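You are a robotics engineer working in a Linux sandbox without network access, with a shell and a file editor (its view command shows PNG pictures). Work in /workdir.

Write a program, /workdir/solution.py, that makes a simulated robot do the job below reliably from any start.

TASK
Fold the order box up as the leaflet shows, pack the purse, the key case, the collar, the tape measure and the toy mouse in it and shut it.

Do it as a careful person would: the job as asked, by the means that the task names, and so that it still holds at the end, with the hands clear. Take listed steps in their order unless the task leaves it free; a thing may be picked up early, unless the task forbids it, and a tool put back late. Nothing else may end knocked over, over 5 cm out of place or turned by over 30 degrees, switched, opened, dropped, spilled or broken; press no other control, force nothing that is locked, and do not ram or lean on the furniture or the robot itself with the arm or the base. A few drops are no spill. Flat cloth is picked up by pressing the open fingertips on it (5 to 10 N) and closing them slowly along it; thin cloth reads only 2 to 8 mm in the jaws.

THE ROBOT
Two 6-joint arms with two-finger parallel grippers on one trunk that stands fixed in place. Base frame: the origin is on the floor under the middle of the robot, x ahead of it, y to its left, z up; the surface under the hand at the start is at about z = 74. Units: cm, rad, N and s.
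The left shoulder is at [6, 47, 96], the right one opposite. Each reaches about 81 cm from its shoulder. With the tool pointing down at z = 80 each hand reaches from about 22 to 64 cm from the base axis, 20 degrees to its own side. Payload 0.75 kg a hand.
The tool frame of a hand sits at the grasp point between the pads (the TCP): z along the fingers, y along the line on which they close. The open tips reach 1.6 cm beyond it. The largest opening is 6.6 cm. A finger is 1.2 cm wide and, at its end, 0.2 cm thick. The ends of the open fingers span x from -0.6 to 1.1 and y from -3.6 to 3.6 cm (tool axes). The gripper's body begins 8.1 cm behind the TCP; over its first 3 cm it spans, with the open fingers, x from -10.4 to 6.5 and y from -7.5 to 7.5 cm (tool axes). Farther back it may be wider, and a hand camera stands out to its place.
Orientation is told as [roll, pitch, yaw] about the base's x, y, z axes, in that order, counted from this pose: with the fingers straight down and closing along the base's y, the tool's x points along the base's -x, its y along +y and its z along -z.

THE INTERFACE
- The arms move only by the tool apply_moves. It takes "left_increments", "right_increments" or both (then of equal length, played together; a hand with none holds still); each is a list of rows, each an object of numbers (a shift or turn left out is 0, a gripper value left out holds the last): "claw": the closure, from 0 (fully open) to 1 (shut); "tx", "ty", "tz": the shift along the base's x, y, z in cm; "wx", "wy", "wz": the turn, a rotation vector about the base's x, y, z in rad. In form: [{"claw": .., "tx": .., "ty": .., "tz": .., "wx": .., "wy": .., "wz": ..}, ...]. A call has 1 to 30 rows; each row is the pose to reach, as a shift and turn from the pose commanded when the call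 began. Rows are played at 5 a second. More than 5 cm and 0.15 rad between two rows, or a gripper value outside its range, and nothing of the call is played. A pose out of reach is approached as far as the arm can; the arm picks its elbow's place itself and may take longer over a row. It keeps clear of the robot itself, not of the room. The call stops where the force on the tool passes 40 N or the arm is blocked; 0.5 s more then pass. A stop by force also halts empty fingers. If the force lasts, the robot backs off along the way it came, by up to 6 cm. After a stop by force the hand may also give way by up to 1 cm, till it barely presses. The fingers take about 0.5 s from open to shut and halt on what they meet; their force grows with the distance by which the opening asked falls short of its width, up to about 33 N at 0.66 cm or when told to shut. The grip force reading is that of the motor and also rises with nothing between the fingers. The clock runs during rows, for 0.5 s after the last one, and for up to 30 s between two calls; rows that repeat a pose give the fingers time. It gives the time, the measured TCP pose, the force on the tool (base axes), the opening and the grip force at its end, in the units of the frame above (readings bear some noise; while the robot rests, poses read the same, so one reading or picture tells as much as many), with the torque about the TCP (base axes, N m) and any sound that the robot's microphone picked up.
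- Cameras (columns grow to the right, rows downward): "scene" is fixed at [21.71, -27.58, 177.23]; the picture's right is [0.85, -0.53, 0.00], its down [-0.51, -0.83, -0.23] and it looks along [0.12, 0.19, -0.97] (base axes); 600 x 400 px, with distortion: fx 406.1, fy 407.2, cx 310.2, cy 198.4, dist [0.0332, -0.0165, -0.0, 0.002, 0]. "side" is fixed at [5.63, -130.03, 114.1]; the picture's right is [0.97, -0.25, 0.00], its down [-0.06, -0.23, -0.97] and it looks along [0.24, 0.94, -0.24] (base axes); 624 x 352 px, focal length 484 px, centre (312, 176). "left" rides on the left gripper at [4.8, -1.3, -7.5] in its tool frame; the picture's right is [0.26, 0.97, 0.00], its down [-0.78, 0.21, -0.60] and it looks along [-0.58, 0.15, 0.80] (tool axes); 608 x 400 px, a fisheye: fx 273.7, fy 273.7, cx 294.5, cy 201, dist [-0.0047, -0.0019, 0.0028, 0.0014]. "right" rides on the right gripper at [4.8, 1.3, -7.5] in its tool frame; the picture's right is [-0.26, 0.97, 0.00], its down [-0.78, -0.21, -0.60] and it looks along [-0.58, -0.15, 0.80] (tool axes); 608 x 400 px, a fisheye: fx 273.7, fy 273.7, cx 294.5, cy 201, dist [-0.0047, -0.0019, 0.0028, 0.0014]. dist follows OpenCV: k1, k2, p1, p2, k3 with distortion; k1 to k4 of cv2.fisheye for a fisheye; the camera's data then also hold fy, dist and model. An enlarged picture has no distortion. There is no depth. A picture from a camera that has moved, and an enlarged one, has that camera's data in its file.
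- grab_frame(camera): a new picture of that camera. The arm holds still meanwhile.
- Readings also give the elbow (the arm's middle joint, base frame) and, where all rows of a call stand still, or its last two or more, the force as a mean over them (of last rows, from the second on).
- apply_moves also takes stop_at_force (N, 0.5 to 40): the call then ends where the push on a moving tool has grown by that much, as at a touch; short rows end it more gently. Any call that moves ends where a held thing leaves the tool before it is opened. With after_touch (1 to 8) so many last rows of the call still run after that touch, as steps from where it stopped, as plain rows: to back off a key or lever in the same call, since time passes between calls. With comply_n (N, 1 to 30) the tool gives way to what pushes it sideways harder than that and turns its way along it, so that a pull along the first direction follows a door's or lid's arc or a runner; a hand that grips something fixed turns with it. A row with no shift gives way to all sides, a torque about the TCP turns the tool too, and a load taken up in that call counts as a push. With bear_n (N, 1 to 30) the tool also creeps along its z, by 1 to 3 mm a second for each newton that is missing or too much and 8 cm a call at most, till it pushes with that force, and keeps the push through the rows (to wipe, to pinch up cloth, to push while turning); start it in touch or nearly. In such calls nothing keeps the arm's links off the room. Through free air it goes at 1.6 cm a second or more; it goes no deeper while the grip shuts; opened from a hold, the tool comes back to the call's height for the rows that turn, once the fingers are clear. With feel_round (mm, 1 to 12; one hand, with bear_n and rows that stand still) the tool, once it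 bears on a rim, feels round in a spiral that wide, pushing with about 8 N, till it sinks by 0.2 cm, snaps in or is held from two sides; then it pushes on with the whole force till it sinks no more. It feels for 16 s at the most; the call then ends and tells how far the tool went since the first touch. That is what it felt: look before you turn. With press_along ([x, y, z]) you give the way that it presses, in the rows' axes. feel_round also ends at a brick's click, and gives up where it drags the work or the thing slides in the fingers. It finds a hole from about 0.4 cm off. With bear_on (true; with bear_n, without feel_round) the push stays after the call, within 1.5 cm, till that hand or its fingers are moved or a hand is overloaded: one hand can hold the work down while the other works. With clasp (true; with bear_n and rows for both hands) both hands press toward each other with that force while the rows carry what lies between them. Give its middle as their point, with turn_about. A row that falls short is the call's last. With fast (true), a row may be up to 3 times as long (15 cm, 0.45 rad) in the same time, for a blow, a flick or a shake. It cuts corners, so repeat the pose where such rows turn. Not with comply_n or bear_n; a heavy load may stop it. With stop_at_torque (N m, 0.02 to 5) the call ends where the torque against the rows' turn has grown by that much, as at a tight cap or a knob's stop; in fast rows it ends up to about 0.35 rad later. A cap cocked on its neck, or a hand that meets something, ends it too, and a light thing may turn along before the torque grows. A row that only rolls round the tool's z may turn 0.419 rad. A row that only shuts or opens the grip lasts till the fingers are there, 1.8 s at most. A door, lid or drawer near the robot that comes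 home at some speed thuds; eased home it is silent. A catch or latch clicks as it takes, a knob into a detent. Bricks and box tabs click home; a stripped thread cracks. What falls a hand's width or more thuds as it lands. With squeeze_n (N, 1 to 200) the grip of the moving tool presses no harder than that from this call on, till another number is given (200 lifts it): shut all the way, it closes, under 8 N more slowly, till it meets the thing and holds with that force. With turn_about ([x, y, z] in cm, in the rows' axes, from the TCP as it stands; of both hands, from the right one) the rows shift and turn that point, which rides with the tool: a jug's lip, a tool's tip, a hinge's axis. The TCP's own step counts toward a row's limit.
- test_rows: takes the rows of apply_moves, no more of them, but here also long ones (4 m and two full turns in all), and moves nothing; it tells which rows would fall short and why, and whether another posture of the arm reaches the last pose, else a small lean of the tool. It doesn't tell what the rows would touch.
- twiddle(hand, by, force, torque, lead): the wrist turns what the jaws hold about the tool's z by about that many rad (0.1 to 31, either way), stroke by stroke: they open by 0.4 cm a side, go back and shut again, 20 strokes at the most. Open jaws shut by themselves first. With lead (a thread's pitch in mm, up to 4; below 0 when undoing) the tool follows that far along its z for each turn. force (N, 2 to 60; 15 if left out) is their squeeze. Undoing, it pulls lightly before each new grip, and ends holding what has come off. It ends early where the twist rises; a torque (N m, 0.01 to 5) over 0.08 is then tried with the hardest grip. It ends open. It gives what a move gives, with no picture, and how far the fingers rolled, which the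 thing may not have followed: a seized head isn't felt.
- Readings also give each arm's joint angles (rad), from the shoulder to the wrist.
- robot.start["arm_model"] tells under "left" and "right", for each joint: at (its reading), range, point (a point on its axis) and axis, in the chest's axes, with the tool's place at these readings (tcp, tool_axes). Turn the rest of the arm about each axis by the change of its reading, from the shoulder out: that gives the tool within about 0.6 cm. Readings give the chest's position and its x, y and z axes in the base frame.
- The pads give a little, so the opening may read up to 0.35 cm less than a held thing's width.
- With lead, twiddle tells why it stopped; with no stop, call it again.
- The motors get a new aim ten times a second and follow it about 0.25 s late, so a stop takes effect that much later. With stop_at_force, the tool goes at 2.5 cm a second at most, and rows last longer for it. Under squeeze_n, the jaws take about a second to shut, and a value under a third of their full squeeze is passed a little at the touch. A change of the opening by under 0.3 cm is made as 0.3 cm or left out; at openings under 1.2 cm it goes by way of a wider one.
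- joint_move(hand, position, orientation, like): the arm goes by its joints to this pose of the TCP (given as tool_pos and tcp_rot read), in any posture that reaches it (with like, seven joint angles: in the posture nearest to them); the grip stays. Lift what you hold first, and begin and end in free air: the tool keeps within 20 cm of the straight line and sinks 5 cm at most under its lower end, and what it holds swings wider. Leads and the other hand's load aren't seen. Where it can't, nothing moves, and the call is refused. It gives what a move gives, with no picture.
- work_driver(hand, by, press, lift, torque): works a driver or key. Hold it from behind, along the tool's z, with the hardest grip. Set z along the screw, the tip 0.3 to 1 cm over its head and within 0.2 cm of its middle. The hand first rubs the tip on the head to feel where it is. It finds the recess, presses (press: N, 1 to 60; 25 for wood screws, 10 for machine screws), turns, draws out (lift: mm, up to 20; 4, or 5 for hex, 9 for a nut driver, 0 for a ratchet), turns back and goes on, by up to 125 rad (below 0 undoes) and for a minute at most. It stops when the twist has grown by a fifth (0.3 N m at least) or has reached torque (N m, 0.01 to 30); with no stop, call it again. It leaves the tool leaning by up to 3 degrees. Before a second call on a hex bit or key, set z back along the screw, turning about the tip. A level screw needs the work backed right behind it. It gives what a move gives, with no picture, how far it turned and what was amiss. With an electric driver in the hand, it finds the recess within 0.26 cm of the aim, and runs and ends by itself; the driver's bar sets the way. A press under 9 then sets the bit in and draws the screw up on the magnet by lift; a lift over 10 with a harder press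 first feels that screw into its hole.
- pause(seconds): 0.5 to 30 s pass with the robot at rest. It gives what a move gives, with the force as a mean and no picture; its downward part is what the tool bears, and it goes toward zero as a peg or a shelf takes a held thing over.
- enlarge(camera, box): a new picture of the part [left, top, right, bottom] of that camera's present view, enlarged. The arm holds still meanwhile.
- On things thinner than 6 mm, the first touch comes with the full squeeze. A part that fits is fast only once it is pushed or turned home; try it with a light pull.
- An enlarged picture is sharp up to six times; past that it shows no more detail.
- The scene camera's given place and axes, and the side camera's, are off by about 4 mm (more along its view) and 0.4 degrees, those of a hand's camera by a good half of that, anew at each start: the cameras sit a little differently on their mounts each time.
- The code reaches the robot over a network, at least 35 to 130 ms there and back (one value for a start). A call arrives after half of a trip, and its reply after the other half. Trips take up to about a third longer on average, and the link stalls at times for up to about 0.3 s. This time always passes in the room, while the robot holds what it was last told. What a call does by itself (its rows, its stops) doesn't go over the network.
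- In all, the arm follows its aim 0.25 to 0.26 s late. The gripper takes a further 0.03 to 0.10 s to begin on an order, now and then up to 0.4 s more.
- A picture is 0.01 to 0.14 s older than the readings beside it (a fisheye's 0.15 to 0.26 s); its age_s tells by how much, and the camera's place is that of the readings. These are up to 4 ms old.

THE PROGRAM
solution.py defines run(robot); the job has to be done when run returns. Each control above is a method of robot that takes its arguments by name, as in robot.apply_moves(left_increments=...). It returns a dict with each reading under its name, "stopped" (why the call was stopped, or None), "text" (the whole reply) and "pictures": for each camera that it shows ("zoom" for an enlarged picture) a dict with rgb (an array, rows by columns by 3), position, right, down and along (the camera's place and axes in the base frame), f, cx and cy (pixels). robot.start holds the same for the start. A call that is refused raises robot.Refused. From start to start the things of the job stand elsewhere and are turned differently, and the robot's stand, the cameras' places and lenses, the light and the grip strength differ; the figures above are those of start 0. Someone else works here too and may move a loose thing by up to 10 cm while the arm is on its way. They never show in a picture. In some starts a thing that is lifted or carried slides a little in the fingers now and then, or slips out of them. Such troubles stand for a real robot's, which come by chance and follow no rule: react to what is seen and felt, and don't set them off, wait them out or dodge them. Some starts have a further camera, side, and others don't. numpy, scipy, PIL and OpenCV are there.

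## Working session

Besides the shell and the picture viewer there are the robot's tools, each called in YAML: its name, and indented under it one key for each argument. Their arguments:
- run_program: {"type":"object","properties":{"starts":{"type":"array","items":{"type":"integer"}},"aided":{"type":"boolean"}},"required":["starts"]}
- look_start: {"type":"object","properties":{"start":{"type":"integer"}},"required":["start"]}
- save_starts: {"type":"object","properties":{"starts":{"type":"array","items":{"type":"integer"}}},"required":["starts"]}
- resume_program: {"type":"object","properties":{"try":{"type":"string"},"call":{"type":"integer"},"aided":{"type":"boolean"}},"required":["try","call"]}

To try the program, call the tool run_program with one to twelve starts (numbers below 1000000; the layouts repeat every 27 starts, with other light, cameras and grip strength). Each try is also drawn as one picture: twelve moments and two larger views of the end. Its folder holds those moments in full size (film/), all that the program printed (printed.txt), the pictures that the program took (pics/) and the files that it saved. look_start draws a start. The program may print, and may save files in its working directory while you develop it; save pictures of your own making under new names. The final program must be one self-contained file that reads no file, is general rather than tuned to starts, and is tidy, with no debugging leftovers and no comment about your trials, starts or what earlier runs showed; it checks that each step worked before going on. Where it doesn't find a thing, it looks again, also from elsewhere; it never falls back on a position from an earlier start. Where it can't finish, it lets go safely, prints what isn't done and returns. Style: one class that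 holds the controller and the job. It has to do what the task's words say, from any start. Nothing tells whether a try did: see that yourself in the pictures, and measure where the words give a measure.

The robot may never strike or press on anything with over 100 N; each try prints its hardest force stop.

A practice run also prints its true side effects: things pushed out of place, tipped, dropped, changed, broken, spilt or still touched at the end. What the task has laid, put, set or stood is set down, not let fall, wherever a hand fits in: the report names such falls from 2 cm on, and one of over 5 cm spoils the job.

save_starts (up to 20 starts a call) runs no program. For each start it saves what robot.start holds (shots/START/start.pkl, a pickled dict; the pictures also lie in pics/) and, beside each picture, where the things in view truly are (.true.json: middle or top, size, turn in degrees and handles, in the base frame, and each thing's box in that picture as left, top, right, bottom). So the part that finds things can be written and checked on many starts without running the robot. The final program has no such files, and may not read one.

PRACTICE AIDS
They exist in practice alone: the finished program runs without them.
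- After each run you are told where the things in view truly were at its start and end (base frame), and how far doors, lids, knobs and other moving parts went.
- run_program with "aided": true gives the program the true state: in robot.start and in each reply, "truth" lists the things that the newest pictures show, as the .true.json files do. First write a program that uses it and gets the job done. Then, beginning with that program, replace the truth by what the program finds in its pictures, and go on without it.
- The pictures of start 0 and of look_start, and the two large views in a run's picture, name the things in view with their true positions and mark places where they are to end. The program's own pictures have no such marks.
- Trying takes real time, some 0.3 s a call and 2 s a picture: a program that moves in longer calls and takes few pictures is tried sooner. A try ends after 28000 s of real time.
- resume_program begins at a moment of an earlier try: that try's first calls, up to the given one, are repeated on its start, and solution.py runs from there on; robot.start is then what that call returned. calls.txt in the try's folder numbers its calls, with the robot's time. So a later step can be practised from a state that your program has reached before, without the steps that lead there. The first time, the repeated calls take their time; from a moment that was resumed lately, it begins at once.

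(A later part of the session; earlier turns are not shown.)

View /workdir/dev/v.png

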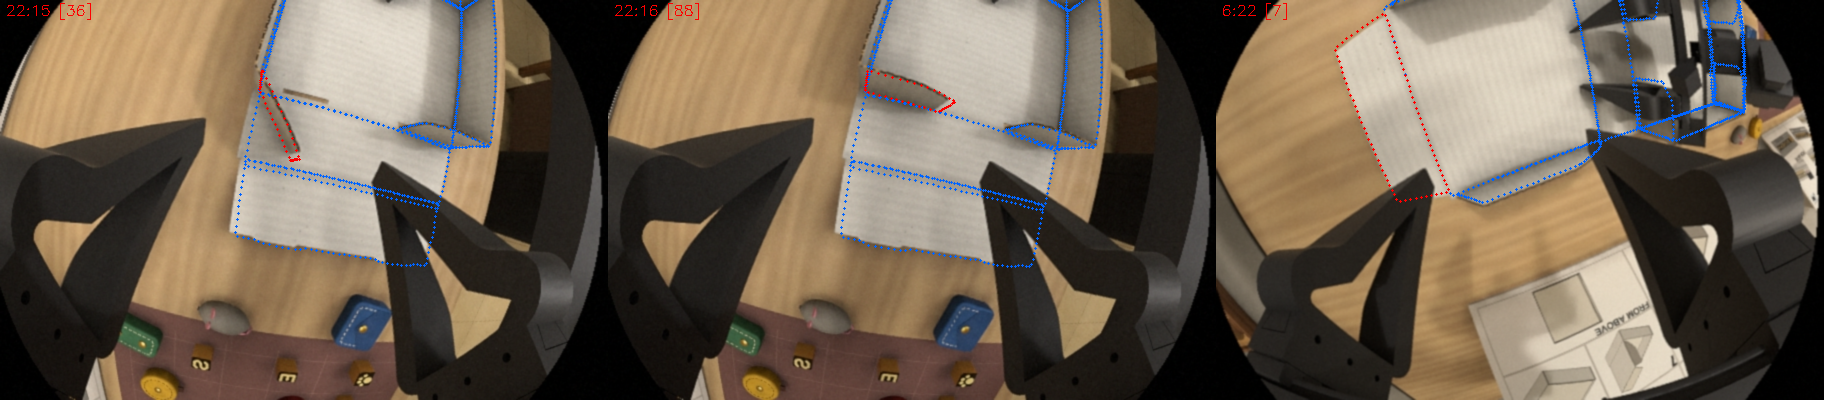

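```bash
cd /workdir; wc -l src/*; cat src/00_head.py src/10_arms.py
```

```text
  195 src/00_head.py
  252 src/10_arms.py
  286 src/20_sight.py
  220 src/25_goods.py
  307 src/30_fold.py
  160 src/40_job.py
    3 src/90_tail.py
 1423 total
"""Folds the order box, packs the five goods in it and shuts it.

Units are cm, rad and s.  The box frame (u, v, z) has its origin under the middle of the base
panel, u across the box, v toward the front wall and z up from the table.
"""
import contextlib
import itertools
import re
from types import SimpleNamespace

import cv2
import numpy as np
from scipy import ndimage
from scipy.optimize import least_squares
from scipy.spatial.transform import Rotation

HANDS = ('left', 'right')
UP = np.array([0., 0., 1.])
HOME = np.diag([-1., 1., -1.])      # tool axes at roll = pitch = yaw = 0
JOINTS = [0, 1, 3, 4, 5, 6]         # the third reading belongs to no joint
ROW = ('tx', 'ty', 'tz', 'wx', 'wy', 'wz')
OPEN = 6.6
TIP = np.array([0.25, 0., 1.6])     # middle between the fingertips, in tool axes
CARD = 0.15
FREE = np.zeros(3)                  # no push
STIFFNESS = np.array([150, 290, 450, 95, 95, 20.]) * 100    # of the joints, N cm per rad

# Points on the outside of the shut fingers and of the gripper's body, in tool axes.
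FINGERS = np.array([(.25 + side * (.6 + .36 * min(back, 6.5)), finger * (.01 + out * (.2 + .36 * min(back, 6.5))), 1.6 - back)
                    for back in (0, .8, 1.6, 2.4, 3.5, 5, 6.5, 8) for side in (-1, 0, 1) for finger in (-1, 1)
                    for out in (0, 1)])
BODY = np.array([*itertools.product((-2.5, 2.5), (-7.5, -4, 0, 4, 7.5), (-8.1, -11)),
                 *itertools.product((-10.4, -6), (-3, 0, 3), (-9.5, -15)),
                 *itertools.product((4.5, 6.5), (-3, 0, 3), (-7.5, -11))])
FLY_X = 51.                         # the hands travel sideways no farther out than this
WORK = (53, 57, 63.5, 64), (17.5, 9, 7, -99)       # x and y of the line that the folding keeps to the right of

# The panels of the blank: what each hangs on, the way it lies from its crease, and its outline, which begins
# on that crease and runs anticlockwise.  Those on the far side (u > 0) are mirrored to the near side.
PANELS = {
    'base': (None, (0, 0), ((9.1, -8.45), (9.1, 8.45))),
    'front wall': ('base', (0, 1), ((9., 8.45), (9., 13.8))),
    'wall top': ('front wall', (0, 1), ((8.9, 13.8), (8.9, 14.3))),
    'inner wall': ('wall top', (0, 1), ((8.9, 14.3), (8.58, 19.69), (6.9, 19.69), (6.6, 19.89), (3.6, 19.89), (3.3, 19.69))),
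    'back wall': ('base', (0, -1), ((-9., -8.45), (-9., -14.))),
    'lid': ('back wall', (0, -1), ((-8.8, -14.), (-8.8, -30.1))),
    'flap': ('lid', (0, -1), ((-8.3, -30.1), (-7.1, -34.7))),
    'far wall': ('base', (1, 0), ((9.1, -8.2), (14.53, -8.2), (14.53, 8.25), (9.1, 8.25))),
    'far front ear': ('far wall', (0, 1), ((14.39, 8.25), (14.39, 12.25), (13.38, 14.29), (9.3, 14.29), (9.3, 8.25))),
    'far back ear': ('far wall', (0, -1), ((9.3, -8.2), (9.3, -14.09), (13.35, -14.09), (14.38, -12.08), (14.38, -8.2))),
    'far wing': ('lid', (1, 0), ((8.8, -29.59), (13.45, -27.73), (13.46, -19.5), (12.55, -17.67), (11.58, -16.18),
                                 (10.57, -15.1), (9.75, -14.58), (8.8, -14.3))),
}
for _name, (_parent, _way, _outline) in list(PANELS.items()):
    _mirrored = tuple((-u, v) for u, v in _outline[::-1])
    if _name.startswith('far'):
        PANELS[_name.replace('far', 'near')] = (_parent.replace('far', 'near'), (-_way[0], _way[1]), _mirrored)
    else:
        PANELS[_name] = (_parent, _way, _outline + _mirrored)

# Colours are log(red / green) and log(blue / green) against the white card.
WOOD, MAT = np.array([.165, -.27]), np.array([.3, -.04])
# The goods in the order of packing: size, squareness of the outline, colour and its spread, range of
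# brightness, and their place in the box.
GOODS = {name: SimpleNamespace(size=size, squareness=squareness, colour=colour, spread=spread, light=light, slot=slot)
         for name, size, squareness, colour, spread, light, slot in (
             ('toy mouse', (4.5, 2.6), 2, (.04, -.035), .14, (.22, .8), (0, 0)),
             ('key case', (5.6, 3.), 7, (-.44, -.29), .36, (.15, .9), (4.6, -3.4)),
             ('purse', (5., 4.2), 7, (-.33, .39), .4, (.15, .9), (-4.6, -3.2)),
             ('tape measure', (4.1, 4.1), 2, (.24, -1.05), .45, (.45, 1.3), (4.3, 2.7)),
             ('collar', (4., 4.), 2, (.56, -.03), .26, (.1, .6), (-4.3, 2.7)))}

# An arm's errors: zero, play and sag of each joint, then shift and turn of its camera's mount.
ERROR_MEAN = np.r_[np.zeros(12), np.radians([0, .2, .5, 0, 0, 0]), np.zeros(6)]
ERROR_SPREAD = np.r_[np.radians([1, 1, 1, 2.5, 1.5, 2.5]), np.radians([.08, .08, .08, .15, .1, .25]),
                     np.radians([.01, .6, 1, 1, 1, .01]), [.15] * 3, [.004] * 3]


def spacing():
    """Weights on the panels' corners for points every half centimetre round them and just beyond; and their counts."""
    outlines = [np.array(outline) for _, _, outline in PANELS.values()]
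    corners, weights, counts = iter(np.eye(sum(map(len, outlines)))), [], []
    for outline in outlines:
        own, before = [next(corners) for _ in outline], len(weights)
        for k in range(len(outline)):
            count = int(2 * np.linalg.norm(outline[k] - outline[k - 1])) + 1
            weights += [[own[k - 1] + (own[k] - own[k - 1]) * (step + more) / count for more in (.5, .6)] for step in range(count)]
        counts.append(len(weights) - before)
    return *np.moveaxis(weights, 1, 0), counts


BETWEEN = spacing()


class Trouble(Exception):
    """A step did not work out."""


def unit(v):
    return np.asarray(v, float) / np.linalg.norm(v)


def turn(rotvec):
    return cv2.Rodrigues(np.asarray(rotvec, float))[0]


def rotvec(matrix):
    return Rotation.from_matrix(matrix).as_rotvec()


def axes(fingers, closing):
    """Tool axes with the fingers along one direction, closing as nearly as can be along another."""
    z = unit(fingers)
    y = unit(closing - z * (z @ closing))
    return np.c_[np.cross(y, z), y, z]


def heading(degrees):
    return np.array([np.cos(np.radians(degrees)), np.sin(np.radians(degrees)), 0.])


def project(cam, points):
    x, y, z = np.moveaxis((points - cam.position) @ cam.axes, -1, 0)
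    k = cam.dist
    if cam.model == 'fisheye':
        r = np.hypot(x, y) + 1e-12
        t = np.minimum(np.arctan2(r, z), 1.5)
        gain = t * (1 + k[0] * t ** 2 + k[1] * t ** 4 + k[2] * t ** 6 + k[3] * t ** 8) / r
        x, y = x * gain, y * gain
    else:
        x, y = x / np.maximum(z, 1e-3), y / np.maximum(z, 1e-3)
        if k is not None:
            r = np.minimum(x * x + y * y, 2)
            gain = 1 + k[0] * r + k[1] * r ** 2 + k[4] * r ** 3
            x, y = (x * gain + 2 * k[2] * x * y + k[3] * (r + 2 * x * x),
                    y * gain + 2 * k[3] * x * y + k[2] * (r + 2 * y * y))
    return np.stack([cam.cx + cam.fx * x, cam.cy + cam.fy * y], -1)


def nudged(cam, change):
    """The camera shifted by change[:3] and turned by change[3:]."""
    return SimpleNamespace(**{**vars(cam), 'position': cam.position + change[:3],
                              'axes': turn(change[3:]) @ cam.axes})


def plan(scale, low=(10, -75), high=(85, 55)):
    """A grid of points on the table's plan, so many to the centimetre; rows run along x."""
    return np.stack(np.meshgrid(*(np.arange(a, b, 1 / scale) for a, b in zip(low, high)), indexing='ij'), -1)


def contrast(tint, light, size):
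    """How much each point differs from what lies so many points round it."""
    shade = np.clip(128 + 100 * np.dstack([tint, .3 * np.log(light)]), 0, 255).astype(np.uint8)
    return np.linalg.norm(shade.astype(float) - cv2.medianBlur(shade, size), axis=-1) / 100


def sample(image, pixels):
    """The picture's colours at these places; black beyond its border."""
    return np.stack([ndimage.map_coordinates(image[..., k], [pixels[..., 1], pixels[..., 0]], order=1)
                     for k in range(3)], -1)


class BoxJob:
    """The controller of the two arms and the job that they do."""

    def __init__(self, robot):
        self.robot = robot
        self.table = 74.
        self.box = np.array([40., 0, 0])        # x, y and yaw of the base panel
        self.folds = dict.fromkeys(PANELS, 0.)      # degrees by which each panel is turned up
        self.scene_error = np.zeros(6)
        self.scene = self.camera(robot.start['pictures']['scene'])
        self.views = []                 # pictures of the flat blank, for the calibration
        self.places = []                # where the blank lay in them
        self.white = {}                 # the card's colour in each camera
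        self.heights = None             # of what stands about, over the plan of the table
        self.standing = False           # whether the box's walls are up
        self.goods = {}                 # x, y and yaw of each
        self.holder = None              # the hand that presses the box on the table
        self.carrying = False
        self.clicks = 0                 # heard so far
        self.leaflet = 99.              # x of the foot of the leaflet behind the work
        self.arms = {}
        for hand in HANDS:
            model = robot.start['arm_model'][hand]
            chest = np.array(robot.start['chest position'], float)
            axis = np.array(model['axis'], float)[JOINTS]
            self.arms[hand] = SimpleNamespace(
                at=np.array(model['at'])[JOINTS], limits=np.array(model['range'])[JOINTS],
                point=np.array(model['point'])[JOINTS] + chest, axis=axis / np.linalg.norm(axis, axis=1)[:, None],
                tcp=np.array(model['tcp']) + chest,
                tool=Rotation.from_matrix(np.array(model['tool_axes']).T).as_matrix(),
                error=ERROR_MEAN.copy(), way=np.ones(6), opening=OPEN, lost=True, parked=False)
        self.take(robot.start)

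    # ---------------------------------------------------------------- arms

    def take(self, reply):
        self.reply = reply
        self.clicks += sum(line.count('click') for line in reply['text'].splitlines() if line.startswith('heard'))
        for hand, arm in self.arms.items():
            arm.read = np.array(reply[hand + '_joint angles'])[JOINTS]

    def forward(self, arm, q):
        """TCP, tool axes, Jacobian and the weight on each joint, at joint angles q."""
        rot, shift, points, ways = np.eye(3), np.zeros(3), [], []
        for point, axis, angle in zip(arm.point, arm.axis, q - arm.at):
            points.append(rot @ point + shift)
            ways.append(rot @ axis)
            step = turn(ways[-1] * angle)
            rot, shift = step @ rot, step @ (shift - points[-1]) + points[-1]
        tcp, points, ways = rot @ arm.tcp + shift, np.array(points), np.array(ways)
        weight = np.zeros(6)
        for mass, centre, carriers in ((.35, points[2], 2), (.65, points[4], 3), (.25, tcp, 5)):
            weight[:carriers] -= mass * np.cross(ways, centre - points)[:carriers, 2] / 100
        return SimpleNamespace(tcp=tcp, tool=rot @ arm.tool, points=points, weight=weight,
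                               jacobian=np.vstack([np.cross(ways, tcp - points).T, ways.T]))

    def inverse(self, arm, tcp, tool, q):
        """Joint angles near q for this pose, or None."""
        q, scale = np.array(q, float), np.array([1, 1, 1, 30, 30, 30.])
        for _ in range(50):
            now = self.forward(arm, q)
            miss = np.r_[tcp - now.tcp, rotvec(tool @ now.tool.T)] * scale
            if np.abs(miss).max() < 2e-3:
                break
            jac = now.jacobian * scale[:, None]
            step = np.linalg.solve(jac.T @ jac + .3 * np.eye(6), jac.T @ miss)
            q += step * min(1, .3 / np.abs(step).max())
        inside = (q > arm.limits[:, 0] + .03).all() and (q < arm.limits[:, 1] - .03).all()
        return q if inside and np.abs(miss).max() < .05 and q[2] > .3 else None

    def posture(self, hand, tcp, tool):
        """The joint angles, with the elbow up and the forearm unrolled, for a pose; or None."""
        arm = self.arms[hand]
        was, out = arm.point[4] - arm.point[1], tcp - np.linalg.norm(arm.tcp - arm.point[4]) * tool[:, 2] - arm.point[1]
        if np.linalg.norm(out) > np.linalg.norm(arm.point[[1, 4]] - arm.point[2], axis=1).sum() + 1:
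            return None
        waist = arm.at[0] + arm.axis[0, 2] * np.arctan2(np.cross(was, out)[2], was[:2] @ out[:2])
        q = np.array([waist, .4, 1.4, 0, 1.2, 0])
        pose = self.forward(arm, q)
        q[5] = np.clip(rotvec(tool @ pose.tool.T) @ pose.jacobian[3:, 5], -2.9, 2.9)
        q = self.inverse(arm, tcp, tool, q)
        return q if q is not None and abs(q[3]) < 1.75 and q[4] > .15 else None

    @staticmethod
    def deviation(error, way, weight):
        """How far the joints truly stand from their readings."""
        return error[:6] + error[6:12] * way + error[12:18] * weight

    @staticmethod
    def lag(way, weight):
        """How far the joints' readings come to rest from their aim, by friction and weight."""
        forth = np.array([-3, -4 + 16 * weight[1], -2, -4, -4, -3])
        back = np.array([3, 5 + 75 * weight[1], 14, 4, 4, 3])
        return np.where(way > 0, forth, back) / 1000

    def angles(self, hand):
        arm = self.arms[hand]
        return arm.read + self.deviation(arm.error, arm.way, self.forward(arm, arm.read).weight)

    def tip(self, hand, finger=0):
        """Where a fingertip (finger = 1 or -1, on the tool's y) or the middle between them is."""
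        now = self.forward(self.arms[hand], self.angles(hand))
        return now.tcp + now.tool @ (TIP + [0, finger * self.arms[hand].opening / 2, 0])

    def aim(self, hand, finger=0):
        """Where it has been sent."""
        arm = self.arms[hand]
        return arm.goal[0] + arm.goal[1] @ (TIP + [0, finger * arm.opening / 2, 0])

    def synchronise(self, hand, rise=1.):
        """Rises a little by a move to an absolute pose, so that the commanded pose is known."""
        arm = self.arms[hand]
        now = self.forward(arm, arm.read)
        place = now.tcp + rise * UP
        self.take(self.robot.joint_move(hand=hand, position=place.tolist(),
                                        orientation=Rotation.from_matrix(now.tool @ HOME).as_euler('xyz').tolist()))
        arm.command = self.inverse(arm, place, now.tool, arm.read)
        if arm.command is None:
            arm.command = arm.read.copy()
        arm.origin, arm.lost = (place, now.tool), False
        self.settle(hand)

    def settle(self, hand):
        """Takes the hand's present pose for its goal."""
        arm = self.arms[hand]
        arm.last = self.angles(hand)
        now = self.forward(arm, arm.last)
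        arm.goal, arm.push = (now.tcp, now.tool), FREE

    def line(self, hand, stops, finger=0, step=1.5):
        """Poses along straight lines through stops of (fingertip, tool axes, opening, push); None keeps one."""
        arm = self.arms[hand]
        was, poses = (self.aim(hand, finger), arm.goal[1], arm.opening, arm.push), []
        for stop in stops:
            stop = (*stop, None, None, None) if isinstance(stop, tuple) else (stop, None, None, None)
            to = tuple(old if new is None else new for old, new in zip(was, stop))
            swing = rotvec(to[1] @ was[1].T)
            count = int(max(np.linalg.norm(to[0] - was[0]) / step, np.linalg.norm(swing) / .08,
                            abs(to[2] - was[2]) / (2 * step), np.linalg.norm(to[3] - was[3]) / 6)) + 1
            for share in np.arange(1, count + 1) / count:
                point, opening, push = (was[k] + (to[k] - was[k]) * share for k in (0, 2, 3))
                tool = turn(swing * share) @ was[1]
                lever = tool @ (TIP + [0, finger * opening / 2, 0])
                poses.append((point - lever, tool, opening, np.r_[push, np.cross(lever, push)]))
            was = to
        return poses

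    def commands(self, hand, poses):
        """The joint aims that bring the hand truly along these poses, with their pushes."""
        arm = self.arms[hand]
        q, last, way, plan = self.angles(hand), arm.last, arm.way, []
        for tcp, tool, opening, wrench in poses:
            q = self.inverse(arm, tcp, tool, q)
            if q is None:
                raise Trouble(f'the {hand} hand does not reach {tcp.round(1)}')
            pose = self.forward(arm, q)
            strain = pose.jacobian.T @ wrench / STIFFNESS
            moving = np.abs(q + .3 * strain - last) > .0015
            new_way = np.where(moving, np.sign(q + .3 * strain - last), way)
            friction = [self.deviation(arm.error, w, pose.weight) + self.lag(w, pose.weight) for w in (way, new_way)]
            if not plan and (new_way != way)[1:3].any():     # take up the friction before setting off
                plan.append((arm.command + friction[0] - friction[1], arm.opening))
            way, last = new_way, np.where(moving, q + .3 * strain, last)
            plan.append((q + strain - friction[1], opening))
        return plan, way, last

    def play(self, paths, rest=0, **options):
        """Moves the hands together along their poses and rests there for so many rows."""
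        plans = {}
        for hand, poses in paths.items():
            arm = self.arms[hand]
            plans[hand], arm.way, arm.last = self.commands(hand, poses)
            arm.goal, arm.push, arm.parked = poses[-1][:2], poses[-1][3][:3], False
        count, first, slips = max(map(len, plans.values())) + rest, 0, 0
        while first < count:
            standing = {hand: [(arm.command, None)] for hand, arm in self.arms.items()}
            rows = {hand: self.rows(hand, [plan[min(k, len(plan) - 1)] for k in range(first, min(first + 30, count))])
                    for hand, plan in plans.items()}
            stop = self.send(rows, **options)
            if not stop:
                first += 30
                continue
            # Card that touches both fingers passes for a held thing, and the robot stops when it lets go.
            slip, slips = re.search(r'row (\d+).*held thing left', stop), slips + 1
            if not slip or self.carrying or slips > 6:
                for hand in HANDS:
                    self.settle(hand)
                raise Trouble(f'a move was stopped: {stop}')
            first, plans = first + int(slip[1]) - 1, {**standing, **plans}

    def rows(self, hand, plan):
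        """The rows of one call for these joint aims and openings."""
        arm, rows = self.arms[hand], []
        for arm.command, opening in plan:
            pose = self.forward(arm, arm.command)
            row = np.r_[pose.tcp - arm.origin[0], rotvec(pose.tool @ arm.origin[1].T)]
            rows.append(dict(zip(ROW, row.round(6).tolist())))
            if opening not in (None, arm.opening):
                rows[-1]['claw'], arm.opening = float(np.clip(1 - opening / OPEN, 0, 1)), opening
        arm.origin = pose.tcp, pose.tool
        return rows

    def send(self, rows, **options):
        """Plays rows; if they fail, it tells why, and both hands' aims are then where they stand."""
        try:
            self.take(self.robot.apply_moves(**{hand + '_increments': rows[hand] for hand in rows}, **options))
            stop = self.reply['stopped'] or ('out of reach' if 'out of reach' in self.reply['text'] else None)
        except self.robot.Refused as refusal:
            stop = str(refusal)
        if stop:
            for hand, arm in self.arms.items():
                pose = self.forward(arm, arm.read)
                arm.command, arm.origin, arm.lost = arm.read.copy(), (pose.tcp, pose.tool), True
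                arm.opening = self.width(hand)
        return stop

    def width(self, hand):
        return float(np.clip(self.reply[hand + '_grip_width'], 0, OPEN))

    def move(self, hand, *stops, finger=0, step=1.5, rest=0, **options):
        self.play({hand: self.line(hand, stops, finger, step)}, rest, **options)

    def flight(self, hand, point, tool, opening=None, finger=0, step=4.):
        """Poses of a flight through free air: the wrist unwinds, and the hand keeps back from the leaflets."""
        arm = self.arms[hand]
        if arm.lost:
            self.synchronise(hand)
        opening = arm.opening if opening is None else opening
        tcp = point - tool @ (TIP + [0, finger * opening / 2, 0])
        start, end = self.angles(hand), self.posture(hand, tcp, tool)
        if end is None:
            raise Trouble(f'the {hand} hand does not reach {tcp.round(1)}')
        begin = self.forward(arm, start)
        first, last = (np.minimum(place, [FLY_X, np.inf, np.inf]) for place in (begin.tcp, tcp))
        speeds = [self.forward(arm, start + (end - start) * share).jacobian @ (end - start) for share in (0, .5, 1)]
        count = int(max(max(np.linalg.norm(s[:3]) / step, np.linalg.norm(s[3:]) / .125) for s in speeds)) + 2
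        poses = [(place, begin.tool, arm.opening) for place in np.linspace(begin.tcp, first, int(np.ceil((begin.tcp - first)[0] / 2.5)) + 1)[1:]]
        for share in np.arange(1, count + 1) / count:
            pose, place = self.forward(arm, start + (end - start) * share), first + (last - first) * share
            poses.append((np.r_[place[:2], max(place[2], pose.tcp[2])], pose.tool, arm.opening + (opening - arm.opening) * share))
        poses += [(place, tool, opening) for place in np.linspace(last, tcp, int(np.ceil((tcp - last)[0] / 2.5)) + 1)[1:]]
        return [(*pose, np.zeros(6)) for pose in poses]

    def fly(self, hand, point, tool, opening=None, finger=0, rest=0):
        self.play({hand: self.flight(hand, point, tool, opening, finger)}, rest)

    def grip(self, hand, opening, newtons, rows=1):
        """Closes the fingers toward an opening, no harder than that; gives the opening they come to."""
        self.send({hand: [{'claw': 1 - opening / OPEN}] * rows}, squeeze_n=newtons)
        self.arms[hand].opening = self.width(hand)
        return self.arms[hand].opening

    def wait(self, seconds):
        self.take(self.robot.pause(seconds=seconds))

    def park(self, *hands):
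        """Draws the hands back and takes them out of the scene camera's view of the work."""
        hands, low = [hand for hand in hands if not self.arms[hand].parked], {}
        for hand in hands:
            fingers, height = self.arms[hand].goal[1][:, 2], self.aim(hand)[2] - self.table
            if height < 8:
                low[hand] = self.line(hand, [(self.aim(hand) + .6 * UP, None, None, FREE),
                                             self.aim(hand) + (9 - height) * fingers / min(fingers[2], -.7)], step=2.5)
        if low:
            self.play(low)
        if hands:
            self.play({hand: self.flight(hand, np.array([26, 46 if hand == 'left' else -52, self.table + 27]), HOME)
                       for hand in hands}, rest=1)
        for hand in hands:
            self.arms[hand].parked = True
            self.holder = None if hand == self.holder else self.holder

    def let_go(self):
        """Opens the fingers and parks the hands."""
        self.carrying = False
        for hand in HANDS:
            if not self.arms[hand].parked:
                self.grip(hand, min(OPEN, self.width(hand) + 1), 200)
                self.settle(hand)
        self.park(*HANDS)

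    def recover(self, trouble):
        print(f'Trying again, as {trouble}.')
        self.let_go()
```

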